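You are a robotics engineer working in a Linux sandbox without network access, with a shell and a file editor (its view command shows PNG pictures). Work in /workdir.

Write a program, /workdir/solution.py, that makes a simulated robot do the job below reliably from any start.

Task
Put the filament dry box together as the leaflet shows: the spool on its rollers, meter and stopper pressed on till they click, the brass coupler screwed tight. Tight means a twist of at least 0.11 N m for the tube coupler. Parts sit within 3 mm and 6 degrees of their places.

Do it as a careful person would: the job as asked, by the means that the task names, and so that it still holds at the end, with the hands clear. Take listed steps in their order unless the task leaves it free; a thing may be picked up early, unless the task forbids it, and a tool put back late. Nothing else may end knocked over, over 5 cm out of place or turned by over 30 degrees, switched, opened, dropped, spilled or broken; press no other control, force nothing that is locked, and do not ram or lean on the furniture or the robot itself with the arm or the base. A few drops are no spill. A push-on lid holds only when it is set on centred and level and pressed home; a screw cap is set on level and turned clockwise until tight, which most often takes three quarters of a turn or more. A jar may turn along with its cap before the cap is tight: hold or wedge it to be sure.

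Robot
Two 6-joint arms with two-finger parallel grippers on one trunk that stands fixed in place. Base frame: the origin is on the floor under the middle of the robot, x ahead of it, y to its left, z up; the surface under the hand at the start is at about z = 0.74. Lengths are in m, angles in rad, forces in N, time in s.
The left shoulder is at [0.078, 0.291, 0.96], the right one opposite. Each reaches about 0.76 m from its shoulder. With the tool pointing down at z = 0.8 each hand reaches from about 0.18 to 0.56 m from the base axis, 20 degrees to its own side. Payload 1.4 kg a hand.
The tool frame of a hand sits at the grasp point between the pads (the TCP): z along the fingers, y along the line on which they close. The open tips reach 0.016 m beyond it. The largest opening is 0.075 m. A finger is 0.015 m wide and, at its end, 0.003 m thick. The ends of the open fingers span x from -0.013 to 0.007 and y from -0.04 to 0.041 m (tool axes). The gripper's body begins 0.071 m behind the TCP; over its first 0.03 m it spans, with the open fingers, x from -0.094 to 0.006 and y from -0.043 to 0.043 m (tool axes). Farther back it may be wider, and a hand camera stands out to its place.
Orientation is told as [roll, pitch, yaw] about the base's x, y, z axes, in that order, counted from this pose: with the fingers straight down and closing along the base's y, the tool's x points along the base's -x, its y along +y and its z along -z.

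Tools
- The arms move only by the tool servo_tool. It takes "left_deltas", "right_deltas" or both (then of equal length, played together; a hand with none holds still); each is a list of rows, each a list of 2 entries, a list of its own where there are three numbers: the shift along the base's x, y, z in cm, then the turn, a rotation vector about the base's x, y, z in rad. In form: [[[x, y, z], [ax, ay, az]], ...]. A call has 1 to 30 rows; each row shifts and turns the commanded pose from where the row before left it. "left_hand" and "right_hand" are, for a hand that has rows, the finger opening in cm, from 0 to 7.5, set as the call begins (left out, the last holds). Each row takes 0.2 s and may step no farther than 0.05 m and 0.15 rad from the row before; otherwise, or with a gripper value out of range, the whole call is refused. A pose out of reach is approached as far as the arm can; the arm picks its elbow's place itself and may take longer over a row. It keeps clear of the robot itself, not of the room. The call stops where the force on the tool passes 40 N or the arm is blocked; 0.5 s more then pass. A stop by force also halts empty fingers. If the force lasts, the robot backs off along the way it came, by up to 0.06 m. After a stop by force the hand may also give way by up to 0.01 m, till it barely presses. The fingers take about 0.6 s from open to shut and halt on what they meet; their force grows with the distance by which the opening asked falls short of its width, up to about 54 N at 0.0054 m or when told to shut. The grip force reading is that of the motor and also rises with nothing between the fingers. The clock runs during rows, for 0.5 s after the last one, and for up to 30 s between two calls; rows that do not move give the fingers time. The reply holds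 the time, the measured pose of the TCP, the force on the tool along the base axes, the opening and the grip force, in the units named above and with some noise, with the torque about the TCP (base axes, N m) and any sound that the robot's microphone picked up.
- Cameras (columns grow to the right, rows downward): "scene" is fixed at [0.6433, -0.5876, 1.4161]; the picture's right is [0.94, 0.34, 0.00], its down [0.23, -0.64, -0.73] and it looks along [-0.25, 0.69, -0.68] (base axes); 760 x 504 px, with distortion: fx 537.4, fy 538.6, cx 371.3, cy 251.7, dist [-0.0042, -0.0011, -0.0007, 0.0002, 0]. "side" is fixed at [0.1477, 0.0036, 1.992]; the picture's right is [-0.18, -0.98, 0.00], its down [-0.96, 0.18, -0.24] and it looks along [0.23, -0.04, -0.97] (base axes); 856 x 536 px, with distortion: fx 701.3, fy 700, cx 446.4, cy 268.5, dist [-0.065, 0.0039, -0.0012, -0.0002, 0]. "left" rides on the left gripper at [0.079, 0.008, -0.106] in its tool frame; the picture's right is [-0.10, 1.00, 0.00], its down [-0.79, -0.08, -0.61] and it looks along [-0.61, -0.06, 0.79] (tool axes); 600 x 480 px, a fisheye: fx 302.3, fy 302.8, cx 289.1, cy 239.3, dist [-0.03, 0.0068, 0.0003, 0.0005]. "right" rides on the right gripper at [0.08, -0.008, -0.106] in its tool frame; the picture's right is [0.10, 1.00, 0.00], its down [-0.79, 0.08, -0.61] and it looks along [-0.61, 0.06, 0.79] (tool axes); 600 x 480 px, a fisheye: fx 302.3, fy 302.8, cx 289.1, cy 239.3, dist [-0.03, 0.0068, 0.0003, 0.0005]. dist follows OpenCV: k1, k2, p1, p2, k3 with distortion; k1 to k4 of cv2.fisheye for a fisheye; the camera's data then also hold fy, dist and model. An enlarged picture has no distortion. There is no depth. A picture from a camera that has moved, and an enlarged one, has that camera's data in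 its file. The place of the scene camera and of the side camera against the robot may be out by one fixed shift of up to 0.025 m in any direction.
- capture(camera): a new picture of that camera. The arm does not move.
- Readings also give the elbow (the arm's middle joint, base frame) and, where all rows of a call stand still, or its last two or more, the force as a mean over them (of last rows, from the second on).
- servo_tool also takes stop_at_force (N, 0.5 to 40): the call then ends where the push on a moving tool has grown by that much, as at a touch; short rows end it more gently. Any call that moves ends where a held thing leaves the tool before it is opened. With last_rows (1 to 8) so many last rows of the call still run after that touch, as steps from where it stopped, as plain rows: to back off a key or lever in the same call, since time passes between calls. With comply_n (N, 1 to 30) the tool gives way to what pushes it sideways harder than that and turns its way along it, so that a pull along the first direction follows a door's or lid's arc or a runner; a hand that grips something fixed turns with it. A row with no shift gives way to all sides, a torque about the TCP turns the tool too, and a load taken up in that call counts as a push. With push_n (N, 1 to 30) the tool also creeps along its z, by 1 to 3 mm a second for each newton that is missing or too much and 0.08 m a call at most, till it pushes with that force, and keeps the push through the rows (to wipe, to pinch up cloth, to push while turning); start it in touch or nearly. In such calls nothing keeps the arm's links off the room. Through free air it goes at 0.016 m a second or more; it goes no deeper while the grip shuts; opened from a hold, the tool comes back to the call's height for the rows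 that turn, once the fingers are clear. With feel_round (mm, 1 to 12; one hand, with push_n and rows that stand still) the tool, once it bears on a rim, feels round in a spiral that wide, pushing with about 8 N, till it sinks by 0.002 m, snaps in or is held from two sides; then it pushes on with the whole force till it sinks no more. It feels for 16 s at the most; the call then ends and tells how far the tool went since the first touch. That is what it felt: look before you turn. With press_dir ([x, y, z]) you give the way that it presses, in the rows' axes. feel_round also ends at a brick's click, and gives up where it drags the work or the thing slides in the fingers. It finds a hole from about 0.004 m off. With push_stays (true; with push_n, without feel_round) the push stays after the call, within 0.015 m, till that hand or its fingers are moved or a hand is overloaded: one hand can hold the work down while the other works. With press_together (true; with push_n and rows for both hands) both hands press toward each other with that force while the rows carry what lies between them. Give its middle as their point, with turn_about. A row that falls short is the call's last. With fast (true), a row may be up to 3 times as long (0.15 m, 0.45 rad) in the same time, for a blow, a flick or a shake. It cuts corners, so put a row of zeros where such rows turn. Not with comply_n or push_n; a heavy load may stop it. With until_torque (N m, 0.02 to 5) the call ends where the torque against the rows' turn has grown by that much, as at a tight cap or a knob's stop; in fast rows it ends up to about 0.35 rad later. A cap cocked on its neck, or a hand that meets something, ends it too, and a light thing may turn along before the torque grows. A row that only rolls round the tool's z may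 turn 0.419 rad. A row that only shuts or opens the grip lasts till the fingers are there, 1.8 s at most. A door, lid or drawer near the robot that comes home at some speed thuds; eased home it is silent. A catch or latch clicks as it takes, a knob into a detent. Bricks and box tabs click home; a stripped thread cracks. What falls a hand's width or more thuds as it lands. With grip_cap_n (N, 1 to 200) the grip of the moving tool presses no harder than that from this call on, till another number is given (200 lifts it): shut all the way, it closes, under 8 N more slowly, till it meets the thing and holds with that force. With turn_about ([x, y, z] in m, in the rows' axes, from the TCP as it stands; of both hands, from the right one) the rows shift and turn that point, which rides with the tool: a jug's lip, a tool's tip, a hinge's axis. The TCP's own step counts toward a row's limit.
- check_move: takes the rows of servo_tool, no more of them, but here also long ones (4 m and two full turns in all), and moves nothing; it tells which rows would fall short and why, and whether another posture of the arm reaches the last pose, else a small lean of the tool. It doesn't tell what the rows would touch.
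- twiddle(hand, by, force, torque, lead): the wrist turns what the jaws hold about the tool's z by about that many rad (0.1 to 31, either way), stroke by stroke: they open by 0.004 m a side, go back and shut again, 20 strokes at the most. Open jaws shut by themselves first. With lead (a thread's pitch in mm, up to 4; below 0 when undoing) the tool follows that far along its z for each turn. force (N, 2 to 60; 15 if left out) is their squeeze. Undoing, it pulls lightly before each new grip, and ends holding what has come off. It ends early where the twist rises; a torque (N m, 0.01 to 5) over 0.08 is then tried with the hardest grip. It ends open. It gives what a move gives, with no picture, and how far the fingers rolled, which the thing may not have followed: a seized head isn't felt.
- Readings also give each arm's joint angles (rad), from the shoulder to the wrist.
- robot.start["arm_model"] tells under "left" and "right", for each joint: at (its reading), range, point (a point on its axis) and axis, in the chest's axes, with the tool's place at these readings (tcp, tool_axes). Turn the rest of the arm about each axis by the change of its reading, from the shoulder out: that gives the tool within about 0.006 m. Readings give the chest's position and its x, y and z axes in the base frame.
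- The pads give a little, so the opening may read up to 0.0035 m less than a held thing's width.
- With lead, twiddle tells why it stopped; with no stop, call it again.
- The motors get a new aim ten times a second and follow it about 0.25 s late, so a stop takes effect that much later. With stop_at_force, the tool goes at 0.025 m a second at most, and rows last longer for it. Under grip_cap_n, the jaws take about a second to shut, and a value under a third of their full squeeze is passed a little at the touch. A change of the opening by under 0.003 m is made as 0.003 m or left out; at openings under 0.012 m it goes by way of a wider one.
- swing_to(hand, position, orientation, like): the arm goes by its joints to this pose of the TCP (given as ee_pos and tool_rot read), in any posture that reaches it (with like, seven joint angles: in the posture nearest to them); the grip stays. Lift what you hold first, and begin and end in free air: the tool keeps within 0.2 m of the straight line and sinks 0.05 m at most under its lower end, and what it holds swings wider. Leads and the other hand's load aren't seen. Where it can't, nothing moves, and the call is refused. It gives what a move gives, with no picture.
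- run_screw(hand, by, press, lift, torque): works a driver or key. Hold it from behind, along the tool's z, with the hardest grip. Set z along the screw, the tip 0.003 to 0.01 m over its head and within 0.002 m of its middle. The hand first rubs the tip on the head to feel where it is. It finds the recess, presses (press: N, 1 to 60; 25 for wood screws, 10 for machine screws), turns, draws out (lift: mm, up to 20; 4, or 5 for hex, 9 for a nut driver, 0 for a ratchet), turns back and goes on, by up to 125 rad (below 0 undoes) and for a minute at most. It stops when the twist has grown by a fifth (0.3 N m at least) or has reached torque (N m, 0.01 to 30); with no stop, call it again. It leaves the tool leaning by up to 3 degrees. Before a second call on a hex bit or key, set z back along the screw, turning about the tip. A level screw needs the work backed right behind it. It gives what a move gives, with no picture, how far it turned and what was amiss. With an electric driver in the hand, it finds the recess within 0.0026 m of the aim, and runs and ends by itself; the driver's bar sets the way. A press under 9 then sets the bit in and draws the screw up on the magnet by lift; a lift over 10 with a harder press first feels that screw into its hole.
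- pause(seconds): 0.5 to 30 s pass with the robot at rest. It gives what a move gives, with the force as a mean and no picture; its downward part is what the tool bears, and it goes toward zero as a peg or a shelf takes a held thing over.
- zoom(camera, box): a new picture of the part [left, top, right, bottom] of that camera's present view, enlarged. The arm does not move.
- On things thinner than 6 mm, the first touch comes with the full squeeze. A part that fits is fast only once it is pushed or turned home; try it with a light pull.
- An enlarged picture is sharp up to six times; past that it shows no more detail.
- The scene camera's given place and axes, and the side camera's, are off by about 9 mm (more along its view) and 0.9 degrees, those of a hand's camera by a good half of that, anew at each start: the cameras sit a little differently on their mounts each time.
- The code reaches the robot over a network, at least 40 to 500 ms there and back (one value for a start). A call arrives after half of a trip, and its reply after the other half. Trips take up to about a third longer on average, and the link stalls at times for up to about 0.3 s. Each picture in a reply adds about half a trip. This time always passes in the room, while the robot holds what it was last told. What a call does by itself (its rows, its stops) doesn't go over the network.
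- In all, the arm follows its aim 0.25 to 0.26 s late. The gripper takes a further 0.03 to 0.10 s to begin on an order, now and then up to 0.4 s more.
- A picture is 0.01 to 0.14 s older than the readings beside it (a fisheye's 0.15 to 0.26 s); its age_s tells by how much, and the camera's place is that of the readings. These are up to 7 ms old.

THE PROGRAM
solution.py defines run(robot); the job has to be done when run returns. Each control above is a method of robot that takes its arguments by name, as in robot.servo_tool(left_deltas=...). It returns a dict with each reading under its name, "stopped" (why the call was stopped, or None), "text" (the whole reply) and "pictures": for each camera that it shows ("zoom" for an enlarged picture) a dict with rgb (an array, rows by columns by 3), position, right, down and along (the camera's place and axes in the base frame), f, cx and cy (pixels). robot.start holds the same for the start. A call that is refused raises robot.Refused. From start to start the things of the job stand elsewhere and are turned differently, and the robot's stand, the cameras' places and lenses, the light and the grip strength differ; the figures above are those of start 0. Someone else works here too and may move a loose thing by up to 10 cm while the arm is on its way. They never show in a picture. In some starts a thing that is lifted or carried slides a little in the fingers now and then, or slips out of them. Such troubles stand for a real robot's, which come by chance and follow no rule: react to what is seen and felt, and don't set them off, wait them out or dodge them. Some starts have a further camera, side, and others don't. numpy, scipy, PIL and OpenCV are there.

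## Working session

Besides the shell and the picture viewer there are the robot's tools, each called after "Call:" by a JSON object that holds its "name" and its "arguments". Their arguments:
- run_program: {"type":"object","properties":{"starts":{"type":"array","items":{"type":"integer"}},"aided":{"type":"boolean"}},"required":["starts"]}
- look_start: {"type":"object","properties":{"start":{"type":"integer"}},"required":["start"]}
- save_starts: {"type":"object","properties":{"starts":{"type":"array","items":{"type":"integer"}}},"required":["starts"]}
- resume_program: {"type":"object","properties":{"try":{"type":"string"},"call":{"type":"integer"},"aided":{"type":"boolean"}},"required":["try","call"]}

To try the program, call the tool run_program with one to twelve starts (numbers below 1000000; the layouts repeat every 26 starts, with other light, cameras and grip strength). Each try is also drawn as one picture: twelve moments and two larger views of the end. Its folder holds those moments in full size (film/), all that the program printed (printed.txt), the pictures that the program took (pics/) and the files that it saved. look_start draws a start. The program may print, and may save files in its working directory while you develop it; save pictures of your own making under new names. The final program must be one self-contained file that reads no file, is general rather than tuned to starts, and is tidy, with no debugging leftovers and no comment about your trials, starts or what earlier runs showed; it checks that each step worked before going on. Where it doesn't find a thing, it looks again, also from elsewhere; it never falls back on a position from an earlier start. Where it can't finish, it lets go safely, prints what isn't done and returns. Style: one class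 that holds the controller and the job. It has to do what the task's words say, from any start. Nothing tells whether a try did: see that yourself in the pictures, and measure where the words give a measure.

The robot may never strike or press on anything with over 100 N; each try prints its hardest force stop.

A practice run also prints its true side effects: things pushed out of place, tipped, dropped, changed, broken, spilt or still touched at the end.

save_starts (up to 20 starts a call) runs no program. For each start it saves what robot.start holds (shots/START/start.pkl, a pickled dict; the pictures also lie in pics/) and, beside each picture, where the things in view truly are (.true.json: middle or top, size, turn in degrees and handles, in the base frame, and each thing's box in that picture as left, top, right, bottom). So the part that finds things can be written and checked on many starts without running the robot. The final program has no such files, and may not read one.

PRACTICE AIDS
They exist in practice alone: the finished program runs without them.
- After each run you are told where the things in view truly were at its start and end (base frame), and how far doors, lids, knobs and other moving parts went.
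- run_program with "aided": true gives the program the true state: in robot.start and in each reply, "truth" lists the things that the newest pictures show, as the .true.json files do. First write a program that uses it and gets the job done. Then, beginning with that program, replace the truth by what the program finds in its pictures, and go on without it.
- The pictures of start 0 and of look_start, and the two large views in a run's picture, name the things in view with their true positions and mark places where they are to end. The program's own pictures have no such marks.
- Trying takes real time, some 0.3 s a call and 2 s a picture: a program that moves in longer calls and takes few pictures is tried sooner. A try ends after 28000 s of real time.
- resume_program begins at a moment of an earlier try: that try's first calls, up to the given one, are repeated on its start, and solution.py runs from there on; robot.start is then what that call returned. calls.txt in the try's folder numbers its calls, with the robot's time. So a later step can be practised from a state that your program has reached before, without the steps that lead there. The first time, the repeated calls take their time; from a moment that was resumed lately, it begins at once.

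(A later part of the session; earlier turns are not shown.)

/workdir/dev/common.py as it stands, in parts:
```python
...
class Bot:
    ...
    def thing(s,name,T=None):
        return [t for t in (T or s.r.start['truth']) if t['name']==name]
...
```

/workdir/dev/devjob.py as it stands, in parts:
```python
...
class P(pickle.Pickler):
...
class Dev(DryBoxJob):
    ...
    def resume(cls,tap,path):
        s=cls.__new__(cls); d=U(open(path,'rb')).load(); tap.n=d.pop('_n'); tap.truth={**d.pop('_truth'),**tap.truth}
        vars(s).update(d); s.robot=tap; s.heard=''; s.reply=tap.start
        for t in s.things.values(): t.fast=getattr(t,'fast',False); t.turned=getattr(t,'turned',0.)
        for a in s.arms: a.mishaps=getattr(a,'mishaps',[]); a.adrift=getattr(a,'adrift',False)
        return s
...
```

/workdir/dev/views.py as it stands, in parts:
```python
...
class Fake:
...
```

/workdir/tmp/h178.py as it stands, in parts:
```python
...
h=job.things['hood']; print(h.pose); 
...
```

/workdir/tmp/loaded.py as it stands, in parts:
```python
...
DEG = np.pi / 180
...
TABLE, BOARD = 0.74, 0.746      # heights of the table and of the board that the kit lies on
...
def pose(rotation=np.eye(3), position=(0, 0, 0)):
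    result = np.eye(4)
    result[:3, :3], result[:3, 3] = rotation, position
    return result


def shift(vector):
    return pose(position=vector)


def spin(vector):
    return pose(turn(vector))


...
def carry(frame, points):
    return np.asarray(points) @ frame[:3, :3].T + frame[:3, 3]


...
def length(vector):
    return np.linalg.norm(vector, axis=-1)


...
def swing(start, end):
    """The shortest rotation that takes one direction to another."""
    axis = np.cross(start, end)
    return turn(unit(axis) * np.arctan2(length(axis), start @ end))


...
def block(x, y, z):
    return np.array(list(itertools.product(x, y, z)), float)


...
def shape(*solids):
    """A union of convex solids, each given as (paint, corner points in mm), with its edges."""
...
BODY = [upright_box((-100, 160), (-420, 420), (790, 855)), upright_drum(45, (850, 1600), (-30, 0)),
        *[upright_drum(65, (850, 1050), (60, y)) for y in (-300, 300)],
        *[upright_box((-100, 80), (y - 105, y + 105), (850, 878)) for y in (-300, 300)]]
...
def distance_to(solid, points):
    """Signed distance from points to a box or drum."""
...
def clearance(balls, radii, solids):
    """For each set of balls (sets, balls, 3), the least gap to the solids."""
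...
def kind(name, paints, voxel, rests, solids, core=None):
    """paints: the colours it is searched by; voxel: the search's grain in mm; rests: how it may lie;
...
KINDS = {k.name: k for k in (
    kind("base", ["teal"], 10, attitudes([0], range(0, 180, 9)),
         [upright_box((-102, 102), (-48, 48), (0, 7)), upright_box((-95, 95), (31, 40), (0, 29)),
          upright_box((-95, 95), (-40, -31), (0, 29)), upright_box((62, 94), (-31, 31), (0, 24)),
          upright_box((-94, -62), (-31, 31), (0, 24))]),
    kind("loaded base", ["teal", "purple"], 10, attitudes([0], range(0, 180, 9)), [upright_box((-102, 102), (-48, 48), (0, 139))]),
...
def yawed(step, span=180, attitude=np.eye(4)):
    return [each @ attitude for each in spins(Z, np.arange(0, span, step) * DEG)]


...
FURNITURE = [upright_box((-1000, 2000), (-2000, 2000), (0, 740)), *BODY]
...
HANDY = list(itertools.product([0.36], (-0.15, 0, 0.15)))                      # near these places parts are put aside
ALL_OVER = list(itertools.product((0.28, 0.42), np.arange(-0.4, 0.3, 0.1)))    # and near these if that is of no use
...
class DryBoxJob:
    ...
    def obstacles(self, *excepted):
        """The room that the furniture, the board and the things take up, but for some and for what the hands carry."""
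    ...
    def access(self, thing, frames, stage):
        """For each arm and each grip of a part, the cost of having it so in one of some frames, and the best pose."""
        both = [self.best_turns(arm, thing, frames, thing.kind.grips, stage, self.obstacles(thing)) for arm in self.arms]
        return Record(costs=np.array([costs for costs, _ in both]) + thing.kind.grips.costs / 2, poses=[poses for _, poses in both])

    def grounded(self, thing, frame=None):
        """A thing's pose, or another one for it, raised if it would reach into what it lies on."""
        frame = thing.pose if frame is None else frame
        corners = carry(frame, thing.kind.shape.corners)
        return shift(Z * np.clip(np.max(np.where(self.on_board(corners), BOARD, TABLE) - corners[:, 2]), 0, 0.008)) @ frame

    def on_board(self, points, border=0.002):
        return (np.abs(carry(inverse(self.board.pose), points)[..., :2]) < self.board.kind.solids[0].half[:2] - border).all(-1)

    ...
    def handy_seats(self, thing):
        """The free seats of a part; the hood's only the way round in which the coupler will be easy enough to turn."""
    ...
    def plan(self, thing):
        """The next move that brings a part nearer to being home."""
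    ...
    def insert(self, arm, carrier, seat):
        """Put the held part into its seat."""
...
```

```bash
cd /workdir; cat tmp/h178.py; echo -----; cat tmp/h178b.py; echo -----; cat tmp/hbfs.py; echo -----; cat src/j_job.py
```

```text
import sys,time; sys.path.insert(0,'/workdir/dev')
from views import *
np.set_printoptions(precision=3,suppress=True,linewidth=190)
job=Dev.resume(Fake(),'runs/052_start178/state_end.pkl'); job.lost=[]
h=job.things['hood']; print(h.pose); 
for n,t in job.things.items(): print(n,t.pose[:3,3],round(heading(t.pose)/DEG),t.carrier and t.carrier.name)
print('board',job.board.pose[:3,3],heading(job.board.pose)/DEG)
G=h.kind.grips
tk=job.access(h,[job.grounded(h)],'take'); st=job.access(h,job.handy_seats(h),'seat')
for a in range(2):
    print(job.arms[a].name,'take',[(k,round(G.widths[k]*1e3),round(float(c),1)) for k,c in enumerate(tk.costs[a]) if np.isfinite(c)])
    print(job.arms[a].name,'seat',[k for k,c in enumerate(st.costs[a]) if np.isfinite(c)])
solids=job.obstacles(h)
for k in range(84,len(G.tools)):
    tool=job.grounded(h)@G.tools[k]
    if tool[2,2]>.1: continue
    out=[]
    for arm in job.arms:
        stops=np.array([tool,tool@shift(-Z*STANDOFF),shift(Z*LIFT)@tool]); J=joints_for(arm,stops)
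        hb=hand_balls(min(G.widths[k]+SPARE,OPEN))
        gaps={n:arm_clearance(arm,J,hb,placed(t.kind.solids,t.pose)).min() for n,t in job.things.items() if t is not h}
        gaps['furn']=arm_clearance(arm,J,hb,FURNITURE+placed(job.board.kind.solids,job.board.pose)).min()
        out.append(f"{arm.name} room {joint_room(J).min():.2f} "+' '.join(f'{n}:{g*1e3:.0f}' for n,g in gaps.items() if g<.002))
    print(k,round(G.widths[k]*1e3),tool[:3,3],'z',tool[:3,2],' | '.join(out))
for T in (HANDY,ALL_OVER):
    P=job.places_aside(h,targets=T); print(len(P),'places',[(p[:2,3].round(2).tolist(),p[:3,2].round(1).tolist()) for p in P][:30])
-----
import sys,time; sys.path.insert(0,'/workdir/dev')
from views import *
np.set_printoptions(precision=3,suppress=True,linewidth=190)
job=Dev.resume(Fake(),'runs/052_start178/state_end.pkl'); job.lost=[]
h=job.things['hood']
tk=job.access(h,[job.grounded(h)],'take'); st=job.access(h,job.handy_seats(h),'seat')
P=[p for p in job.places_aside(h,targets=ALL_OVER) if p[2,2]<.5]
def show(p):
    a=job.access(h,[p],'take')
    return (tk.costs+a.costs).min(),(a.costs+st.costs).min()
for p in P:
    c=carry(p,Z*.075); print('place',c[:2],'lid dir',round(np.arctan2(p[1,2],p[0,2])/DEG),'put %.1f onward %.1f'%show(p))
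face=1; down=swing(h.pose[:3,1],Z); rest=pose(down@h.pose[:3,:3]); yaw0=np.arctan2(rest[1,2],rest[0,2])
solids=job.obstacles(h)[len(FURNITURE)+1:]+BODY
t=time.time()
for yaw in range(-180,180,30):
    out=[]
    for x in np.arange(.26,.56,.04):
        for y in np.arange(-.02,.2,.04):
            R=spin(Z*(yaw*DEG-yaw0))@rest; p=shift(np.array([x,y,BOARD+.044])-carry(R,Z*.075))@R
            cen=carry(p,h.kind.balls[:,:3]); room=min((distance_to(s,cen+Z*.008)-h.kind.balls[:,3]).min() for s in solids)
            if room>0:
                a,b=show(p)
                if np.isfinite(a+b) or np.isfinite(b): out.append(f'({x:.2f},{y:.2f}) r{room*1e3:.0f} {a:.1f}/{b:.1f}')
    print(yaw,out)
print(time.time()-t)
-----
import sys,time; sys.path.insert(0,'/workdir/dev')
from views import *
import multiprocessing as mp
np.set_printoptions(precision=2,suppress=True,linewidth=190)
def one(run):
    try: job=Dev.resume(Fake(),f'runs/{run}/state_end.pkl')
    except Exception as e: return f'{run} {e!r}'
    job.lost=[]; h=job.things['hood']; h.kind=KINDS['hood']; out=[f'== {run} centre {carry(h.pose,Z*.075)} lid {h.pose[:3,2]} base {job.things["base"].pose[:2,3]}']
    for drop in (False,True):
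        if drop:
            for n in FASTENED: job.things[n].pose=shift(-Z)@job.things[n].pose
        tk=job.access(h,[job.grounded(h)],'take'); st=job.access(h,job.handy_seats(h),'seat')
        solids=job.obstacles(h)[len(FURNITURE)+1:]+BODY; nodes=[]
        for side in (1,-1):
          for yaw in range(-180,180,15):
            R=spin(Z*yaw*DEG)@spin(Y*np.pi/2)@spin(Z*side*np.pi/2)
            for x in np.arange(.24,.6,.03):
                for y in np.arange(-.5,.4,.03):
                    p=shift(np.array([x,y,BOARD+.044])-carry(R,Z*.075))@R
                    if not job.on_board(carry(p,block((-.04,.04),(0,),(.04,.12)))).all(): continue
                    cen=carry(p,h.kind.balls[::2,:3])+Z*.008
                    if clearance(cen[None],h.kind.balls[::2,3],solids)[0]>.008: nodes.append(p)
        A=[np.isfinite(job.access(h,[p],'take').costs) for p in nodes]
        have=np.isfinite(tk.costs); goal=np.isfinite(st.costs); depth=0; msg=None
        while msg is None:
            if (have&goal).any(): msg=f'solved with {depth} put-downs'
            else:
                new=have.copy()
                for a in A:
                    if (a&have).any(): new|=a
                if (new==have).all(): msg=f'stuck at depth {depth} with {[np.flatnonzero(x).tolist() for x in have]}'
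                have=new; depth+=1
        out.append(f'   small parts away {drop}: {len(nodes)} nodes, take {[np.flatnonzero(np.isfinite(x)).tolist() for x in tk.costs]} {msg}')
    return '\n'.join(out)
if __name__=='__main__':
    with mp.Pool(2) as p:
        for r in p.imap(one,sys.argv[1:]): print(r,flush=True)
-----

    # ------------------------------------------------------------ the job

    def free_seats(self, thing):
        """The part's carrier, and the poses of those seats on it that no other part has taken."""
        name, seats = SEATS[thing.kind.name]
        carrier = self.things[name]
        taken = [other.pose[:3, 3] for other in self.things.values() if other.kind is thing.kind and other.carrier and other is not thing]
        return carrier, [seat for seat in carrier.pose @ seats if all(length(seat[:3, 3] - place) > 0.02 for place in taken)]

    def misfit(self, thing):
        """How far a part is from the nearest of its free seats: aside, up or down, and turned."""
        poses = np.concatenate([seat @ thing.kind.turns for seat in self.free_seats(thing)[1]])
        centre = thing.kind.shape.centre
        offsets = carry_each(poses, centre[None])[:, 0] - carry(thing.pose, centre)
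        angles = length(turn_of(poses @ inverse(thing.pose)))
        if len(thing.kind.turns) >= len(ROUND):
            angles = np.arccos(np.clip(poses[:, :3, 2] @ thing.pose[:3, 2], -1, 1))
        misfits = np.c_[length(offsets[:, :2]), np.abs(offsets[:, 2]), angles]
        return misfits[(misfits / thing.kind.leeway).max(1).argmin()]

    def is_seated(self, thing):
        """Whether a part seems to be in a seat; one that was so before is given more leeway."""
        return (self.misfit(thing) < thing.kind.leeway * (2 if thing.carrier else 1)).all()

    def judge(self, arm, thing):
        """From a picture of a part and its carrier together: "seated", "amiss" or "unseen"."""
        carrier, view = self.free_seats(thing)[0], self.close_up(arm, thing, 0.045)
        self.track(carrier, view)
        if not self.refit(thing, view):
            return "unseen"
        if thing.name in ("hood", "meter"):
            self.orient(thing, [view])
        if not self.is_seated(thing):
            return "amiss"
        thing.carrier = carrier
        return "seated"

    def inspect(self, parts):
        """Judge some parts from above, from a second place those that don't seem seated, and note what is to be done.

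        Where a bound part seems amiss, it is the carrier that is looked for anew.
        """
        carrier, verdicts = self.free_seats(parts[-1])[0], {}
        model = carrier.kind.shape
        outline = carry(carrier.pose, block(*np.c_[model.low, model.high][:2], (model.high[2],)))
        for arm in self.nearest_first(carrier.pose):
            tops = [[*thing.pose[:2, 3], carry(thing.pose, thing.kind.shape.corners)[:, 2].max() + 0.005] for thing in parts]
            with contextlib.suppress(NoWay):
                self.choose(arm)
                self.vantage(arm, np.r_[tops, outline], np.ones(len(parts) + len(outline)), (0.2, 0.33))
                if self.track(carrier, self.close_up(arm, carrier)):
                    verdicts.update({thing.name: self.judge(arm, thing) for thing in parts})
            parts = [thing for thing in parts if verdicts.get(thing.name) != "seated"]
            if not parts:
                return
        for thing in parts:
            if verdicts.get(thing.name) == "unseen":
                self.lost.append(thing)
            elif not verdicts or is_bound(thing):
                self.lost.append(carrier)
            else:
                unseat(thing)

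    def leave(self, arm, thing):
        """Take the hand off a part in its seat, and see how it lies."""
        self.release(arm)
        if self.judge(arm, thing) != "seated":
            self.inspect([thing])

    def insert(self, arm, carrier, seat):
        """Put the held part into its seat."""
        thing, kind = arm.held, arm.held.kind
        seat = inverse(carrier.pose) @ self.pose_for(arm, [carrier.pose @ seat], "seat")
        self.travel(arm, joints_for(arm, self.over(arm, carrier.pose @ seat, kind.looks[0])))
        for height in kind.looks[1:]:
            self.compare(arm, carrier, seat)
            arm.engaged = True
            self.glide(arm, self.over(arm, carrier.pose @ seat, height), 0.007)
        aim = seat
        for misses in range(5):
            self.dip(arm, carrier, aim)
            self.lower(arm, carrier.pose @ aim)
            self.compare(arm, carrier, seat)
            if self.entered(thing):
                return
            if misses:
                aim = inverse(carrier.pose) @ shift(self.error_of_sight(arm, carrier.pose @ seat)) @ carrier.pose @ seat
            self.glide(arm, self.over(arm, carrier.pose @ aim, kind.looks[-1] + 0.003), 0.006)
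        raise self.missing(carrier, f"doesn't take the {thing.name}")

    def error_of_sight(self, arm, seat):
        """How far along the line of sight a part is misjudged that rests on its seat's rim, by the height that it seems to have."""
        ray = unit(arm.held.pose[:3, 3] - (true_tool(arm) @ arm.mount)[:3, 3])
        return ray * np.clip((self.height_over(arm, seat) - arm.held.kind.rim) * ray[2] / (ray[2] ** 2 + 0.05), -3.5 * MM, 3.5 * MM)

    def entered(self, thing):
        """Whether a held part is so far in its seat that it can't miss it."""
        depth = LEDGES.get(thing.kind.name, 0.6 * thing.kind.rim)
        return (self.misfit(thing) < np.maximum(thing.kind.leeway, [5 * MM, depth, 10 * DEG])).all()

    def best_poke(self, thing):
        """The arm and the pose of the shut hand, from a part's top, in which pressing on it bends the arm least."""
        tools, options = shift(top_of(thing)) @ POKES, []
        for arm in self.arms:
            costs = self.effort(arm, tools, np.zeros(len(tools)), self.obstacles(thing), 0.005)
            for k in np.flatnonzero(np.isfinite(costs)):
                joints = joints_for(arm, tools[k])
                aim = joints + self.give(arm, joints, TIPS, -Z * PRESSING[-1])
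                cost = costs[k] + 40 * length(between(tools[k], true_tool(arm, aim))[:3]) + 20 * max(0, 0.05 - joint_room(aim))
                options.append(Record(arm=arm, poke=POKES[k], cost=cost))
        if not options:
            raise NoWay(f"no hand gets at the {thing.name} to press it")
        return cheapest(options)

    def press(self, thing):
        """Press a seated part home with the shut fingertips."""
        best = self.best_poke(thing)
        arm = best.arm
        self.choose(arm)
        self.travel(arm, joints_for(arm, shift(top_of(thing)) @ best.poke @ shift(-Z * STANDOFF)), 0)
        if self.judge(arm, thing) != "seated":
            return self.inspect([thing])
        arm.engaged, touch = True, shift(top_of(thing)) @ best.poke
        self.glide(arm, shift(Z * 0.007) @ touch, 0.008)
        self.settle(arm, shift(Z * 0.006) @ touch, TIPS, (1.2 * MM, 2.5 * MM, 0.05), 4)
        self.glide(arm, shift(-Z * 0.002) @ touch, 0.003, fine=True, free=False)
        self.bear_down(arm)
        thing.fast = "snap" in self.heard
        arm.mishaps += [arm.joints] * (not thing.fast)
        self.leave(arm, thing)

    def stroke(self, arm):
        """The tool's poses, step by step, that turn the held coupler clockwise as far as there is room, also to draw back."""
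        axis = shift(arm.held.pose[:3, 3])
        tools = axis @ spins(Z, -np.arange(0, 4, SCREW_STEP)) @ inverse(axis) @ true_tool(arm)
        path, drawn_back = joints_for(arm, np.array([tools, tools @ shift(-Z * 0.8 * STANDOFF)]))
        free = np.minimum(joint_room(path), joint_room(drawn_back))[1:] > 0.02
        free &= np.abs(np.diff(path, axis=0)).max(1) < 2.5 * SCREW_STEP
        stalling = (drawn_back[1:, 2] < 0.75) & (drawn_back[1:, 3] > 1.42)      # the arm nearly straight, the wrist far bent
        free[2 * AT_ONCE:] &= ~stalling[2 * AT_ONCE:]
        free[free] = arm_clearance(arm, path[1:][free], hand_balls(arm.width + SPARE / 2), self.obstacles()) > -0.003
        return tools[1:1 + np.append(free, False).argmin()]

    def screw(self, arm):
        """Turn the held coupler, bearing on it lightly, till it resists or the wrist is at its end; returns whether it is tight.

        It goes step by step where the twist is not known to be low, so that the box isn't turned along.
        An arm can bind in a long stroke, so the coupler counts as tight only if it resists a fresh grip at once.
        """
        thing, arm.load, twists = arm.held, -BEARING, []
        self.grip(arm, 0, grip_cap_n=HARD)
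        tools, done, sunk = self.stroke(arm), 0, 0.0
        while done < len(tools):
            before, steps = true_tool(arm), 1 if done < 4 or max(twists[-2:]) > RISING else 5
            sunk = min(sunk, before[2, 3] - tools[0, 2, 3])
            path = joints_for(arm, shift(Z * sunk) @ tools[done:done + steps])
            if joint_room(path).min() < 0:
                break
            self.drive(arm, path, free=False)
            done += steps
            thing.turned -= between(before, true_tool(arm))[5] / (2 * np.pi)
            twists.append(arm.torque[2])
            if any(len(twists) >= running and min(twists[-running:]) > twist for twist, running in RESISTING):
                return done <= AT_ONCE
        return False

    def advance(self, thing):
        """Make the next move toward a part's being home."""
        if thing.carrier and thing.name in PRESSED:
            return self.press(thing)
        if thing.name in FASTENED and abs(thing.pose[2, 2]) < 0.7:
            self.study(thing)
        plan, self.heard = self.plan(thing), ""
        arm = plan.arm
        self.grasp(plan)
        if plan.carrier is self.board:
            self.lift(arm)
            return self.put_aside(arm, self.pose_for(arm, [self.board.pose @ plan.seat], "take"))
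        if thing.carrier is None:
            self.lift(arm)
            self.insert(arm, plan.carrier, plan.seat)
        if thing.name == "coupler":
            thing.carrier = plan.carrier
            thing.fast = self.screw(arm)
        self.leave(arm, thing)
        if thing.turned > MOST_TURNS and not thing.fast:
            unseat(thing)

    def free_hands(self):
        """Let go of a part that is in its seat; put any other aside, or else back where it was taken."""
        for arm in self.arms:
            thing = arm.held
            if thing is None:
                if arm.engaged:
                    self.release(arm)
            elif thing.carrier or self.entered(thing):
                self.leave(arm, thing)
            else:
                if arm.engaged:
                    self.lift(arm)
                with contextlib.suppress(NoWay):
                    self.put_aside(arm, self.pose_for(arm, self.places_aside(thing), "take"))
                if arm.held is not None:
                    self.put_aside(arm, self.grounded(thing, arm.origin @ arm.grasp))

    def clear_up(self):
        """Get the hands free and find what is lost."""
        self.free_hands()
        for name in dict.fromkeys(thing.name for thing in self.lost):
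            thing = self.things[name]
            self.find(thing)
            self.lost = [other for other in self.lost if other is not thing]
            if name in PARTS and (self.misfit(thing)[:2] < 0.015).all():
                self.inspect([thing])
            else:
                unseat(thing)

    @contextlib.contextmanager
    def trying(self):
        """Go on after a trouble or a reckoning that has no result, and remember the postures in which the hands had it.

        A bump with a part in the hand may have shifted the thing that it was being brought to.
        """
        try:
            yield
        except (Trouble, ValueError) as trouble:
            print(f"Trying again: {trouble}.")
            for arm in self.arms:
                arm.mishaps += [arm.joints] * arm.engaged
                if type(trouble) is Bump and arm.held is not None:
                    self.lost.append(self.free_seats(arm.held)[0])

    def install(self, thing):
        """Work on a part till it is home; a stroke that gets the coupler on doesn't count as an attempt."""
        attempts = 0
        while self.lost or not is_home(thing):
            if attempts == ATTEMPTS:
                raise Trouble(f"the {thing.name} could not be fitted")
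            turned = thing.turned
            with self.trying():
                self.clear_up()
                if not self.lost and not is_home(thing):
                    self.advance(thing)
            attempts += thing.turned < turned + 0.04

    def assemble(self):
        """Find the kit and take the leaflet's steps in their order, checking the parts of each before they are covered."""
        for _ in range(3):
            with self.trying():
                self.free_hands()
                self.survey()
                break
        else:
            raise Trouble("the kit was not found")
        for names in STEPS:
            parts = [self.things[name] for name in names]
            for _ in range(4):
                for thing in parts:
                    self.install(thing)
                with self.trying():
                    self.free_hands()
                    self.inspect(parts)
                    if not self.lost and all(map(is_home, parts)):
                        break
            else:
                raise Trouble("a part doesn't stay in its seat")

    def withdraw(self):
        """Leave nothing in the hands, and take them clear."""
        with contextlib.suppress(Trouble, ValueError):
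            self.free_hands()
        for arm in self.arms:
            with contextlib.suppress(Trouble, ValueError):
                if arm.held is not None:
                    self.lower(arm, shift(Z * (TABLE - arm.held.pose[2, 3])) @ arm.held.pose)
                    self.release(arm)
            with contextlib.suppress(Trouble, ValueError):
                self.park(arm)

    def run(self):
        """Do the job. Whatever ends it, the hands let go, and what isn't done is told."""
        try:
            self.assemble()
        except Exception as reason:
            print(f"Giving up: {reason}.")
            self.withdraw()
            home = {name for name, thing in self.things.items() if is_home(thing)} - {thing.name for thing in self.lost}
            print("Not done: " + (", ".join(name for name in PARTS if name not in home) or "the last check") + ".")
        else:
            self.withdraw()
            print("The dry box is put together.")


def run(robot):
    DryBoxJob(robot).run()
```

```bash
cd /workdir; cat src/e_kinds.py; grep -n "HANDY\|ALL_OVER\|DETOUR" src/*.py | head -20; nproc
```

```text
# ---------------------------------------------------------------- what is known of each kind of thing

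def attitudes(tilts, yaws, axis=Y):
    """Ways to lie: each a tilt with the yaws that it may have, all in degrees."""
    return [(spin(axis * tilt * DEG), yaws) for tilt in tilts]


def filling(solid):
    """Balls (x, y, z, radius) that fill a box or drum."""
    radius = np.clip(solid.half.min() / 2, min(solid.half.min(), 5 * MM), 20 * MM)
    inner = solid.half - radius
    points = block(*(np.linspace(-half, half, int(np.ceil(half / radius / 0.9)) + 1) for half in inner))
    if solid.round:
        points[:, :2] *= np.minimum(1, inner[0] / np.maximum(length(points[:, :2]), 1e-9))[:, None]
    return np.c_[carry(solid.frame, points), np.full(len(points), radius)]


def kind(name, paints, voxel, rests, solids, core=None):
    """paints: the colours it is searched by; voxel: the search's grain in mm; rests: how it may lie;
    solids: the room it takes up; core: points where nothing else can be, to be given if it is hollow."""
    balls, model = np.concatenate([filling(solid) for solid in solids]), SHAPES[name]
    core = np.random.default_rng(0).choice(balls[:, :3], 30) if core is None else core
    return Record(name=name, shape=model, paints=paints, voxel=voxel * MM, rests=rests, solids=solids, balls=balls,
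                  core=core, size=length(model.high - model.low))


HALF_TURN, FULL_TURN, FLAT = range(0, 180, 15), range(0, 360, 15), attitudes([0], [0])
HOOD = [upright_box((-99, 99), (-44, 44), (0, 143)), upright_box((-22, 22), (-7, 7), (140, 167)),
        upright_drum(24.3, (140, 149.3), (-62, 0)), upright_drum(5, (140, 151), (46, -22)), upright_drum(5, (140, 151), (76, 16))]
HOOD_CORE = block((-90, -30, 30, 90), (-42, 42), (3, 141)) * MM
CASE = [upright_box((-11, 11), (-25, 25), (-29, 29))]
KINDS = {k.name: k for k in (
    kind("base", ["teal"], 10, attitudes([0], range(0, 180, 9)),
         [upright_box((-102, 102), (-48, 48), (0, 7)), upright_box((-95, 95), (31, 40), (0, 29)),
          upright_box((-95, 95), (-40, -31), (0, 29)), upright_box((62, 94), (-31, 31), (0, 24)),
          upright_box((-94, -62), (-31, 31), (0, 24))]),
    kind("loaded base", ["teal", "purple"], 10, attitudes([0], range(0, 180, 9)), [upright_box((-102, 102), (-48, 48), (0, 139))]),
    kind("hood", ["teal"], 10, attitudes([0], range(0, 360, 9)), HOOD, HOOD_CORE),
    kind("fallen hood", ["green"], 10, attitudes(range(0, 105, 8), range(0, 360, 9), X) + attitudes([10, 20, 30], range(0, 360, 9)),
         HOOD, HOOD_CORE),
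    kind("leaflet", ["paper"], 10, attitudes([0], range(-40, 41, 4)),
         [box(pose(turn(Y * LEAFLET_SLANT), (0.078, 0, 0.127)), (0.005, 0.21, 0.15)), upright_box((60, 230), (-210, 210), (0, 100))]),
    kind("basket", ["paper"], 10, attitudes([0], range(0, 180, 9)),
         [upright_box((-149, 149), (-119, 119), (0, 63)), upright_box((-115, 115), (-80, 80), (0, 100))]),
    kind("board", ["lit grey", "pale"], 10, attitudes([0], range(0, 360, 3)),
         [upright_box((-285, 285), (-150, 150), (0, 6)), upright_box((147, 243), (-110, -42), (0, 8.5)),
          upright_box((147, 243), (-110, -101), (0, 18)), upright_box((147, 243), (-51, -42), (0, 18)),
          upright_box((156, 244), (50, 110), (0, 12)), upright_box((156, 172), (50, 110), (0, 21)),
          upright_box((228, 244), (50, 110), (0, 21))]),
    kind("shirts", ["blue"], 10, attitudes([0], range(84, 97, 6)), [upright_box((-90, 90), (-110, 110), (0, 36))]),
    kind("spool", ["purple", "lit card"], 7, attitudes([90], HALF_TURN) + attitudes([70, 52, 35], FULL_TURN) + FLAT,
         [upright_drum(60, (-22, 22))]),
    kind("cartridge", ["lit grey", "lit granule"], 4,
         attitudes([0, 90], HALF_TURN) + attitudes([30, 62], FULL_TURN) + attitudes([90], HALF_TURN, X), CASE),
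    kind("glaring cartridge", ["lit grey"], 4, attitudes([90], HALF_TURN) + attitudes([62], FULL_TURN), CASE),
    kind("roller", ["lit white"], 4, attitudes([90], HALF_TURN) + FLAT,
         [upright_drum(8, (-36.5, 36.5)), upright_drum(10.5, (24, 29.6)), upright_drum(10.5, (-29.6, -24))]),
    kind("meter", ["black", "lit display"], 4,
         attitudes([0], range(0, 180, 20)) + attitudes([90], range(0, 360, 20)) + attitudes([180], [0]), [upright_drum(20.5, (-8, 8))]),
    kind("stopper", ["red"], 4, FLAT + attitudes([90], range(0, 360, 30)), [upright_drum(8.5, (-7.7, 7.7))]),
    kind("coupler", ["lit brass", "blue"], 4, FLAT + attitudes([100], range(0, 360, 30)) + attitudes([180], [0]),
         [upright_drum(11, (-9, 3)), upright_drum(7, (0, 9))]),
)}

PAD = np.array([1, 0, 10.5]) * MM        # where the pads bear on a small thing, in the tool frame


def grips(*families):
    """Tool poses in a part's frame. Each family is (point between the pads in mm, closing axis, the fingers'
    direction, pitches about the closing axis in degrees, width in mm, cost)."""
    tools, widths, costs = [], [], []
    for point, closing, fingers, pitches, width, cost in families:
        upright = pose(np.c_[np.cross(closing, fingers), closing, fingers], np.array(point) * MM)
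        tools += [upright @ spin(Y * pitch * DEG) @ shift(-PAD) for pitch in pitches]
        widths += [width * MM] * len(pitches)
        costs += [cost] * len(pitches)
    return Record(tools=np.array(tools), widths=np.array(widths), costs=np.array(costs, float))


# Poses of the shut hand that put the lowest edge of its fingertips on the origin, from above.
TIPS = np.array([0.6, 0, 16]) * MM
POKES = np.array([spin(Z * yaw * DEG) @ spin(Y * (180 + pitch) * DEG) @ shift(X * np.sign(pitch) * 4 * MM - TIPS)
                  for yaw in range(0, 360, 15) for pitch in range(-45, 36, 10)])


def pinches(level, closing, pitches, width):
    """Families of grips on a round part from above. The fingertips reach down to a level of the part, in mm,
    and stay clear of the table if it lies on its side."""
    families = []
    for pitch in pitches:
        cos, sin = np.cos(pitch * DEG), np.sin(pitch * DEG)
        back = np.sign(sin) * max(0, 5.5 * abs(sin) + 6 * abs(cos) + 2.7 - width / 2)
        families.append((np.cross(closing, Z) * back + Z * (level + 5.5 * cos + 5 * abs(sin)), closing, -Z, [pitch], width, 0))
    return families


def pick_ups(width, height):
    """Families of further grips that only serve to take a small drum that lies on its side or upside down."""
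    return ([((1.5, 0, 0), side * Y, -X, range(-50, 51, 10), width, 0.3) for side in (-1, 1)]
            + [((1.5, 0, 0), side * Z, -X, [0], height, 0.3) for side in (-1, 1)]
            + [(point * [-1, 1, -1], Y, Z, *rest) for point, _, _, *rest in pinches(-3, Y, (-50, -40, 20, 30), width)])


def handling(name, squeeze, weight, rim, looks, leeway, turns, stands, grips):
    """squeeze and weight in N; rim: the height over its seat at which a part that is off centre lands, and looks: those
    at which it is lined up, in mm; leeway: how far aside, up (mm) and turned (degrees) it may seem when it is seated;
    turns: its symmetries; stands: the attitudes in which it may be put aside."""
    vars(KINDS[name]).update(squeeze=squeeze, weight=weight, rim=rim * MM, looks=np.array(looks) * MM,
                             leeway=np.multiply(leeway, [MM, MM, DEG]), turns=np.array(turns), stands=stands, grips=grips)


def yawed(step, span=180, attitude=np.eye(4)):
    return [each @ attitude for each in spins(Z, np.arange(0, span, step) * DEG)]


ON_SIDE, ROUND = spin(Y * np.pi / 2), yawed(10, 360)
ROUND_BOTH_WAYS = ROUND + yawed(10, 360, spin(X * np.pi))
ANY_WAY_DOWN = [np.eye(4)] + yawed(90, 360, ON_SIDE) + yawed(180, 360, spin(X * 110 * DEG))      # the last drop on their side
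SLIGHT, STEEP = range(-40, 41, 10), range(-70, 71, 10)
handling("roller", 20, 0.2, 17.5, (36, 24), (4, 4, 6), ROUND_BOTH_WAYS, yawed(45, 180, ON_SIDE),
         grips(*[((1, 0, z), Y, -X, STEEP, 16, abs(z) / 40) for z in (-10, 0, 10)],
               ((9.5, 0, 0), Z, -X, [0], 59.2, 3)))      # by its end faces, above the pins
handling("cartridge", 20, 0.4, 16.5, (35, 23), (4, 5, 6), [np.eye(4)] + [spin(axis * np.pi) for axis in (X, Y, Z)],
         yawed(45) + yawed(45, 180, ON_SIDE),
         grips(*[((0, 0, z), X, -Z, STEEP, 22, cost) for z, cost in ((12, 0), (19, 0.3))],
               *[((0, 0, z), Y, -Z, STEEP, 50, cost) for z, cost in ((12, 0.15), (19, 0.45))],
               ((0, 0, 0), Y, -X, SLIGHT, 50, 0.3), ((0, 0, 0), Z, -X, SLIGHT, 58, 0.6)))
handling("spool", 30, 3.0, 4.5, (40, 26, 11), (2.8, 3.5, 3.5), ROUND_BOTH_WAYS, yawed(30, 180, ON_SIDE),
         grips(*[((r, 0, 0), Z, -X, range(-45, 46, 15), 44, cost) for r, cost in ((33, 0), (45, 0.5))],
               *[((36.5, side * aside, 14), side * X, -Z, [pitch], 47.5, 2)      # by the hub's hole and the rim
                 for side in (-1, 1) for pitch, aside in ((-40, -4), (-30, -1), (-20, 2), (-10, 4), (0, 6))]))
handling("hood", 50, 2.5, 21.5, (146, 136, 75, 40, 28), (4, 4, 2.5), [np.eye(4)], yawed(45, 360),
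         grips(*[((0, 0, 153), axis * s, -Z, range(-50, 51, 5), width, cost)
                 for axis, width, cost in ((X, 44, 0), (Y, 14, 1)) for s in (-1, 1)],
               *[((0, 0, 157), X * s, -Z, range(-90, -50, 10), 44, 1) for s in (-1, 1)],
               *[((end * 97.5, 0, depth), X * s, Z, [pitch], 2.5, 3)      # by an end wall, when it lies on its side
                 for end in (-1, 1) for s in (-1, 1) for pitch, depth in ((-30, 18), (-45, 18), (-53, 15), (-60, 12))]))
handling("meter", 25, 0.2, 6.3, (25, 13), (4, 3.8, 5), [np.eye(4)], yawed(60, 360),
         grips(*[family for each in ROUND for family in pinches(0.5, each[:3, 0], SLIGHT, 41)]))
handling("stopper", 25, 0.05, 8.2, (27, 15), (4, 4.5, 10), ROUND, ANY_WAY_DOWN,
         grips(*pinches(-2.7, Y, STEEP, 17), *pick_ups(17, 15.4)))
handling("coupler", 20, 0.2, 9, (28, 16), (4, 7, 10), ROUND, ANY_WAY_DOWN,
         grips(*pinches(-4.5, Y, STEEP, 21.6), *pick_ups(21.6, 18)))

# A meter that isn't face up is handled like a plain drum. Let go a little off its edge or its back, it rights itself.
UPSET_METER = Record(**{**vars(KINDS["meter"]), "turns": np.array(ROUND),
                        "stands": [each for tilt in (20, 100) for each in yawed(90, 360, spin(Y * tilt * DEG))] + [spin(X * np.pi)],
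                        "grips": grips(*pinches(-3, Y, STEEP, 41), *pick_ups(41, 16))})


def seats(*places, attitude=np.eye(4)):
    return [shift(np.array(place) * MM) @ attitude for place in places]


# Where each kind of part belongs: the thing that carries it, and its poses in that thing's frame.
SEATS = {
    "roller": ("base", seats((-36, 0, 22), (36, 0, 22), attitude=spin(X * np.pi / 2))),
    "cartridge": ("base", seats((-78, 0, 36.5), (78, 0, 36.5))),
    "spool": ("base", seats((0, 0, 79), attitude=spin(X * np.pi / 2))),
    "hood": ("base", seats((0, 0, 7.5)) + seats((0, 0, 7.5), attitude=spin(Z * np.pi))),
    "stopper": ("hood", seats((46, -22, 150))),
    "meter": ("hood", seats((-62, 0, 151))),
    "coupler": ("hood", seats((76, 16, 152))),
}

PARTS = ("roller 1", "roller 2", "cartridge 1", "cartridge 2", "spool", "hood", "stopper", "meter", "coupler")
SEARCH_ORDER = ("leaflet", "spool", "basket", "meter", "stopper", "coupler", *PARTS[:4], "board", "shirts")
STEPS = (PARTS[:4], PARTS[2:5], PARTS[5:])      # parts that are checked together
PRESSED = ("stopper", "meter")
FASTENED = (*PRESSED, "coupler")
LEDGES = {"roller": 6.5 * MM, "hood": 6.5 * MM}      # lower than this over their seats, the base's walls can't catch them
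PRESSING = (9, 15, 21, 26, 31, 35, 39)    # N
SCREW_STEP = 2.8 * DEG
RISING = 0.14                             # N m, the most twist that the joints' friction shows by itself
RESISTING = ((0.33, 1), (0.27, 2), (0.2, 8))      # twists that end a stroke when they are read so many steps running
AT_ONCE = 12                              # steps within which a tight coupler resists
MOST_TURNS = 7                            # a coupler that turns on for longer has not caught its thread
HARD, BEARING = 50, 4.5                   # N, the grip and the push while screwing

FURNITURE = [upright_box((-1000, 2000), (-2000, 2000), (0, 740)), *BODY]
UNSEEN = [upright_box((150, 1000), (-1000, 1000), (700, 920)), upright_box((590, 1000), (-1000, 1000), (700, 1020))]
WORK_AREA = np.array([[0.16, -0.72], [0.76, 0.52]])
src/g_control.py:14:DETOUR = 2.0                                               # cost of putting a part down on its way
src/g_control.py:21:HANDY = list(itertools.product([0.36], (-0.15, 0, 0.15)))                      # near these places parts are put aside
src/g_control.py:22:ALL_OVER = list(itertools.product((0.28, 0.42), np.arange(-0.4, 0.3, 0.1)))    # and near these if that is of no use
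src/i_hands.py:71:    def places_aside(self, thing, *avoided, targets=HANDY):
src/i_hands.py:80:        if targets is ALL_OVER and abs(thing.pose[2, face]) > np.cos(25 * DEG):
src/i_hands.py:88:            low &= length(centres[:, :2]) < (0.04 if targets is ALL_OVER else 1)
src/i_hands.py:115:        if plans[0].cost > 1.5 * DETOUR and np.isfinite(taking.costs.min() + seating.costs.min()):
src/i_hands.py:118:            onward = [(stage.costs + seating.costs).min() + DETOUR for stage in stages]
src/i_hands.py:121:                plans[-1].cost += min(cost, *((stage.costs + other.costs).min() + DETOUR + rest for other, rest in zip(stages, onward)))
src/i_hands.py:136:    def cost_if(self, thing, poses, targets=HANDY):
src/i_hands.py:140:    def making_way(self, other, thing, poses, targets=HANDY):
src/i_hands.py:172:            if later > DETOUR:
src/i_hands.py:174:                if plan.cost + DETOUR / 2 < later:
src/i_hands.py:185:            ways += [functools.partial(way, thing, targets) for targets in (HANDY, ALL_OVER) for way in (self.own_move, self.clearing)]
2
```

```bash
cd /workdir; cat > tmp/h178c.py <<'E'
import sys,time; sys.path.insert(0,'/workdir/dev')
from views import *
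np.set_printoptions(precision=3,suppress=True,linewidth=190)
for run in sys.argv[1:]:
    job=Dev.resume(Fake(),f'runs/{run}/state_end.pkl'); job.lost=[]; h=job.things['hood']; h.kind=KINDS['hood']
    print('==',run,carry(h.pose,Z*.075),h.pose[:3,2],'base',job.things['base'].pose[:2,3])
    t=time.time()
    tk=job.access(h,[job.grounded(h)],'take'); st=job.access(h,job.handy_seats(h),'seat')
    solids=job.obstacles(h)[len(FURNITURE)+1:]+BODY; nodes=[]; tags=[]
    side0=np.sign(h.pose[2,1])
    for side in (1,-1):
      for yaw in range(-180,180,15):
        R=spin(Z*yaw*DEG)@spin(Y*np.pi/2)@spin(Z*side*np.pi/2)
        for x in np.arange(.24,.6,.03):
            for y in np.arange(-.5,.4,.03):
                p=shift(np.array([x,y,BOARD+.044])-carry(R,Z*.075))@R
                if not job.on_board(carry(p,block((-.04,.04),(0,),(.04,.12)))).all(): continue
                cen=carry(p,h.kind.balls[::2,:3])+Z*.008
                c=clearance(cen[None],h.kind.balls[::2,3],solids)[0]
                if c>.008: nodes.append(p); tags.append(f'same{int(np.sign(p[2,1])==side0)} yaw{yaw} ({x:.2f},{y:.2f}) r{c*1e3:.0f}')
    print(len(nodes),'nodes',time.time()-t); t=time.time()
    A=[job.access(h,[p],'take').costs for p in nodes]
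    print('access',time.time()-t)
    A=np.array(A).reshape(len(A),-1); on=(A+st.costs.ravel()).min(1); fr=(A+tk.costs.ravel()).min(1)
    pair=np.array([(A+a).min(1) for a in A])
    print('from',np.isfinite(fr).sum(),'onward',np.isfinite(on).sum(),'both',np.isfinite(fr+on).sum())
    tot=fr[:,None]+pair+on[None]
    for k in np.argsort(fr+on)[:5]:
        if np.isfinite(fr[k]+on[k]): print('  1:',tags[k],round(fr[k],1),round(on[k],1))
    print('pairs',np.isfinite(tot).sum(),'firsts',np.isfinite(tot).any(1).sum(),'seconds',np.isfinite(tot).any(0).sum())
    for i in np.argsort(tot.min(1))[:8]:
        j=tot[i].argmin()
        if np.isfinite(tot[i,j]): print('  2:',tags[i],round(fr[i],1),'->',tags[j],round(pair[i,j],1),round(on[j],1))
    print('  onward nodes:',[tags[k] for k in np.flatnonzero(np.isfinite(on))][:20])
E
(time python3 tmp/h178c.py 052_start178 039_start14) > tmp/o1.txt 2>&1 &
(time python3 tmp/h178c.py 039_start22 039_start19) > tmp/o2.txt 2>&1; wait; cat tmp/o1.txt tmp/o2.txt
```

```text
== 052_start178 [0.489 0.063 0.799] [ 0.86  -0.511  0.009] base [ 0.446 -0.122]
329 nodes 7.737290143966675
access 4.1048667430877686
from 16 onward 144 both 0
pairs 1 firsts 1 seconds 1
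  2: same1 yaw-15 (0.42,0.04) r15 3.6 -> same1 yaw0 (0.39,0.07) r16 4.3 10.8
  onward nodes: ['same1 yaw-180 (0.36,0.07) r25', 'same1 yaw-180 (0.39,0.04) r11', 'same1 yaw-180 (0.39,0.07) r29', 'same1 yaw-180 (0.42,0.07) r30', 'same1 yaw-180 (0.45,0.07) r30', 'same1 yaw-180 (0.48,0.04) r22', 'same1 yaw-180 (0.48,0.07) r30', 'same1 yaw-165 (0.36,0.04) r10', 'same1 yaw-165 (0.36,0.07) r21', 'same1 yaw-165 (0.39,0.04) r13', 'same1 yaw-165 (0.39,0.07) r26', 'same1 yaw-165 (0.42,0.04) r16', 'same1 yaw-165 (0.42,0.07) r30', 'same1 yaw-165 (0.45,0.04) r20', 'same1 yaw-165 (0.45,0.07) r30', 'same1 yaw-165 (0.48,0.04) r23', 'same1 yaw-165 (0.48,0.07) r21', 'same1 yaw-150 (0.36,0.07) r16', 'same1 yaw-150 (0.39,0.04) r13', 'same1 yaw-150 (0.39,0.07) r13']
== 039_start14 [0.371 0.21  0.791] [-0.079 -0.997 -0.   ] base [0.415 0.013]
453 nodes 6.986055612564087
access 7.305194139480591
from 94 onward 264 both 46
  1: same1 yaw75 (0.39,0.16) r9 3.5 1.2
  1: same1 yaw90 (0.36,0.22) r12 3.5 1.2
  1: same1 yaw75 (0.39,0.19) r17 3.5 1.2
  1: same1 yaw75 (0.39,0.22) r30 3.5 1.2
  1: same1 yaw105 (0.30,0.16) r9 3.7 1.2
pairs 7338 firsts 94 seconds 129
  2: same1 yaw-120 (0.33,0.16) r15 3.5 -> same1 yaw-135 (0.39,0.22) r30 1.0 1.2
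  2: same1 yaw-120 (0.33,0.19) r24 3.5 -> same1 yaw-135 (0.39,0.22) r30 1.0 1.2
  2: same1 yaw-120 (0.33,0.22) r28 3.5 -> same1 yaw-135 (0.39,0.22) r30 1.0 1.2
  2: same1 yaw-135 (0.39,0.19) r30 3.5 -> same1 yaw-135 (0.39,0.22) r30 1.0 1.2
  2: same1 yaw75 (0.39,0.16) r9 3.5 -> same1 yaw-150 (0.42,0.22) r30 1.0 1.2
  2: same1 yaw-120 (0.39,0.22) r30 3.5 -> same1 yaw-135 (0.39,0.22) r30 1.0 1.2
  2: same1 yaw-120 (0.36,0.22) r30 3.5 -> same1 yaw-135 (0.39,0.22) r30 1.0 1.2
  2: same1 yaw-120 (0.36,0.19) r23 3.5 -> same1 yaw-135 (0.39,0.22) r30 1.0 1.2
  onward nodes: ['same1 yaw-180 (0.36,0.16) r8', 'same1 yaw-180 (0.39,0.19) r30', 'same1 yaw-180 (0.42,0.19) r29', 'same1 yaw-165 (0.39,0.16) r9', 'same1 yaw-165 (0.45,0.19) r30', 'same1 yaw-165 (0.45,0.22) r30', 'same1 yaw-150 (0.36,0.16) r13', 'same1 yaw-150 (0.36,0.19) r30', 'same1 yaw-150 (0.36,0.22) r30', 'same1 yaw-150 (0.39,0.16) r11', 'same1 yaw-150 (0.39,0.19) r30', 'same1 yaw-150 (0.39,0.22) r30', 'same1 yaw-150 (0.42,0.16) r9', 'same1 yaw-150 (0.42,0.19) r30', 'same1 yaw-150 (0.42,0.22) r30', 'same1 yaw-135 (0.36,0.16) r17', 'same1 yaw-135 (0.36,0.19) r30', 'same1 yaw-135 (0.36,0.22) r30', 'same1 yaw-135 (0.39,0.16) r18', 'same1 yaw-135 (0.39,0.19) r30']

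real	0m26.835s
user	0m26.393s
sys	0m0.137s
== 039_start22 [0.451 0.042 0.794] [ 0.792 -0.61   0.027] base [ 0.447 -0.121]
324 nodes 7.48855996131897
access 4.087298154830933
from 16 onward 144 both 0
pairs 1 firsts 1 seconds 1
  2: same1 yaw-15 (0.42,0.04) r15 3.6 -> same1 yaw0 (0.39,0.07) r14 4.4 10.8
  onward nodes: ['same1 yaw-180 (0.36,0.04) r10', 'same1 yaw-180 (0.36,0.07) r24', 'same1 yaw-180 (0.39,0.04) r12', 'same1 yaw-180 (0.39,0.07) r29', 'same1 yaw-180 (0.42,0.07) r30', 'same1 yaw-180 (0.45,0.04) r18', 'same1 yaw-180 (0.45,0.07) r30', 'same1 yaw-180 (0.48,0.04) r21', 'same1 yaw-180 (0.48,0.07) r30', 'same1 yaw-165 (0.36,0.04) r10', 'same1 yaw-165 (0.36,0.07) r20', 'same1 yaw-165 (0.39,0.04) r13', 'same1 yaw-165 (0.39,0.07) r26', 'same1 yaw-165 (0.42,0.04) r16', 'same1 yaw-165 (0.42,0.07) r30', 'same1 yaw-165 (0.45,0.04) r19', 'same1 yaw-165 (0.45,0.07) r30', 'same1 yaw-165 (0.48,0.04) r22', 'same1 yaw-165 (0.48,0.07) r21', 'same1 yaw-150 (0.36,0.07) r15']
== 039_start19 [0.375 0.161 0.801] [ 0.137 -0.971  0.198] base [ 0.392 -0.01 ]
20 nodes 7.210326194763184
access 0.34056544303894043
from 5 onward 11 both 5
  1: same1 yaw105 (0.33,0.16) r9 2.4 1.2
  1: same1 yaw105 (0.30,0.16) r15 2.5 1.2
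  1: same1 yaw-180 (0.48,0.16) r9 2.5 1.6
  1: same1 yaw0 (0.27,0.19) r12 1.6 6.0
  1: same1 yaw15 (0.27,0.16) r8 1.6 6.0
pairs 24 firsts 5 seconds 6
  2: same1 yaw15 (0.27,0.16) r8 1.6 -> same1 yaw105 (0.30,0.16) r15 1.1 1.2
  2: same1 yaw0 (0.27,0.19) r12 1.6 -> same1 yaw105 (0.30,0.16) r15 1.1 1.2
  2: same1 yaw105 (0.33,0.16) r9 2.4 -> same1 yaw105 (0.33,0.16) r9 1.0 1.2
  2: same1 yaw-180 (0.48,0.16) r9 2.5 -> same1 yaw105 (0.33,0.16) r9 1.0 1.2
  2: same1 yaw105 (0.30,0.16) r15 2.5 -> same1 yaw105 (0.33,0.16) r9 1.0 1.2
  onward nodes: ['same1 yaw-180 (0.48,0.16) r9', 'same1 yaw-180 (0.48,0.19) r29', 'same1 yaw0 (0.27,0.19) r12', 'same1 yaw15 (0.27,0.16) r8', 'same1 yaw105 (0.30,0.16) r15', 'same1 yaw105 (0.33,0.16) r9', 'same0 yaw-180 (0.48,0.19) r18', 'same0 yaw0 (0.27,0.19) r12', 'same0 yaw15 (0.27,0.16) r8', 'same0 yaw105 (0.30,0.16) r15', 'same0 yaw105 (0.33,0.16) r9']

real	0m19.806s
user	0m19.307s
sys	0m0.083s
```

```bash
cd /workdir; cat > tmp/h178d.py <<'E'
import sys,time; sys.path.insert(0,'/workdir/dev')
from views import *
np.set_printoptions(precision=3,suppress=True,linewidth=190)
def make(step,least):
  def places_aside(self, thing, *avoided, targets=HANDY):
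        spots = carry(self.board.pose, block(np.arange(-0.27, 0.28, 0.015), np.arange(-0.135, 0.14, 0.015), (0.006,)))
        solids = self.obstacles(thing)[len(FURNITURE) + 1:] + BODY
        apart = np.min([length(spots - other.pose[:3, 3]) for other in (self.things["base"], *avoided)], 0)
        places, rests, face = [], thing.kind.stands, np.abs(thing.pose[2, :3]).argmax()
        if targets is ALL_OVER and abs(thing.pose[2, face]) > np.cos(25 * DEG):
            down = swing(thing.pose[:3, face] * np.sign(thing.pose[2, face]), Z) if face < 2 else np.eye(3)
            rests = rests + yawed(step if thing.name=='hood' else 45, 360, pose(down @ thing.pose[:3, :3]))
        for rest in rests:
            middle = carry(rest, thing.kind.shape.centre)
            rest = shift(-np.r_[middle[:2], carry(rest, thing.kind.shape.corners)[:, 2].min()]) @ rest
            centres, radii = carry(rest, thing.kind.balls[:, :3]), thing.kind.balls[:, 3]
            outline, low = spots[:, None] + centres * [1, 1, 0] + Z * 0.008, centres[:, 2] - radii < 0.01
            low &= length(centres[:, :2]) < (0.04 if targets is ALL_OVER else 1)
            room = np.min([(distance_to(solid, outline) - radii).min(1) for solid in solids], 0)
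            usable = (room > least) & self.on_board(outline[:, low], radii[low, None] + 0.004).all(1)
            for target in targets:
                merit = np.minimum(room, 0.06) + 0.5 * np.minimum(apart, 0.17) - 0.1 * len(targets) * length(spots[:, :2] - target)
                place = shift(spots[np.where(usable, merit, -9).argmax()]) @ rest
                if usable.any() and not any(np.allclose(place, other, atol=0.04) for other in places):
                    places.append(place)
        return places
  return places_aside
for run in sys.argv[1:]:
  for step,least in ((45,.015),(15,.015),(15,.010)):
    job=Dev.resume(Fake(),f'runs/{run}/state_end.pkl'); job.lost=[]; h=job.things['hood']; h.kind=KINDS['hood']
    type(job).places_aside=make(step,least)
    t=time.time()
    try:
        p=job.plan(h); P=p.carrier.pose@p.seat
        print(run,step,least,'plan',p.thing.name,p.arm.name,round(p.cost,1),P[:3,3],P[:3,2],round(time.time()-t),'s',flush=True)
    except Trouble as e: print(run,step,least,e,round(time.time()-t),'s',flush=True)
E
(time timeout 500 python3 tmp/h178d.py 052_start178 ) > tmp/o1.txt 2>&1 &
(time timeout 500 python3 tmp/h178d.py 039_start14 039_start19 ) > tmp/o2.txt 2>&1; wait; cat tmp/o1.txt tmp/o2.txt; python3 tmp/h178.py | head -20
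```

```text
052_start178 45 0.015 the hood can't be grasped as it seems to lie 41 s
052_start178 15 0.015 the hood can't be grasped as it seems to lie 67 s
052_start178 15 0.01 the hood can't be grasped as it seems to lie 67 s

real	2m56.155s
user	2m43.093s
sys	0m9.987s
039_start14 45 0.015 plan hood left 9.8 [0.309 0.294 0.79 ] [ 0.649 -0.761  0.   ] 15 s
039_start14 15 0.015 plan hood left 6.9 [0.38  0.123 0.79 ] [ 0.335  0.942 -0.   ] 22 s
039_start14 15 0.01 plan hood left 6.8 [0.381 0.108 0.79 ] [ 0.335  0.942 -0.   ] 23 s
039_start19 45 0.015 the hood can't be grasped as it seems to lie 48 s
039_start19 15 0.015 the hood can't be grasped as it seems to lie 68 s
039_start19 15 0.01 the hood can't be grasped as it seems to lie 70 s

real	4m6.710s
user	3m48.807s
sys	0m14.469s
[[ 0.504  0.082  0.86   0.424]
 [ 0.846  0.155 -0.511  0.101]
 [-0.175  0.984  0.009  0.798]
 [ 0.     0.     0.     1.   ]]
base [ 0.446 -0.122  0.747] 172 None
hood [0.424 0.101 0.798] 59 None
leaflet [ 0.593 -0.147  0.743] 3 None
spool [ 0.446 -0.121  0.826] -11 base
basket [ 0.435 -0.639  0.741] -180 None
meter [ 0.391 -0.29   0.756] -98 None
stopper [ 0.261 -0.27   0.755] 0 None
coupler [0.295 0.074 0.753] 0 None
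roller 1 [ 0.481 -0.127  0.769] -9 base
roller 2 [ 0.411 -0.116  0.769] -6 base
cartridge 1 [ 0.369 -0.111  0.786] -8 base
cartridge 2 [ 0.524 -0.132  0.786] 171 base
shirts [0.381 0.294 0.739] 95 None
board [ 0.388 -0.151  0.74 ] -91.60182733471797
left take []
left seat [84, 85, 86, 87, 88, 89, 90, 91]
```

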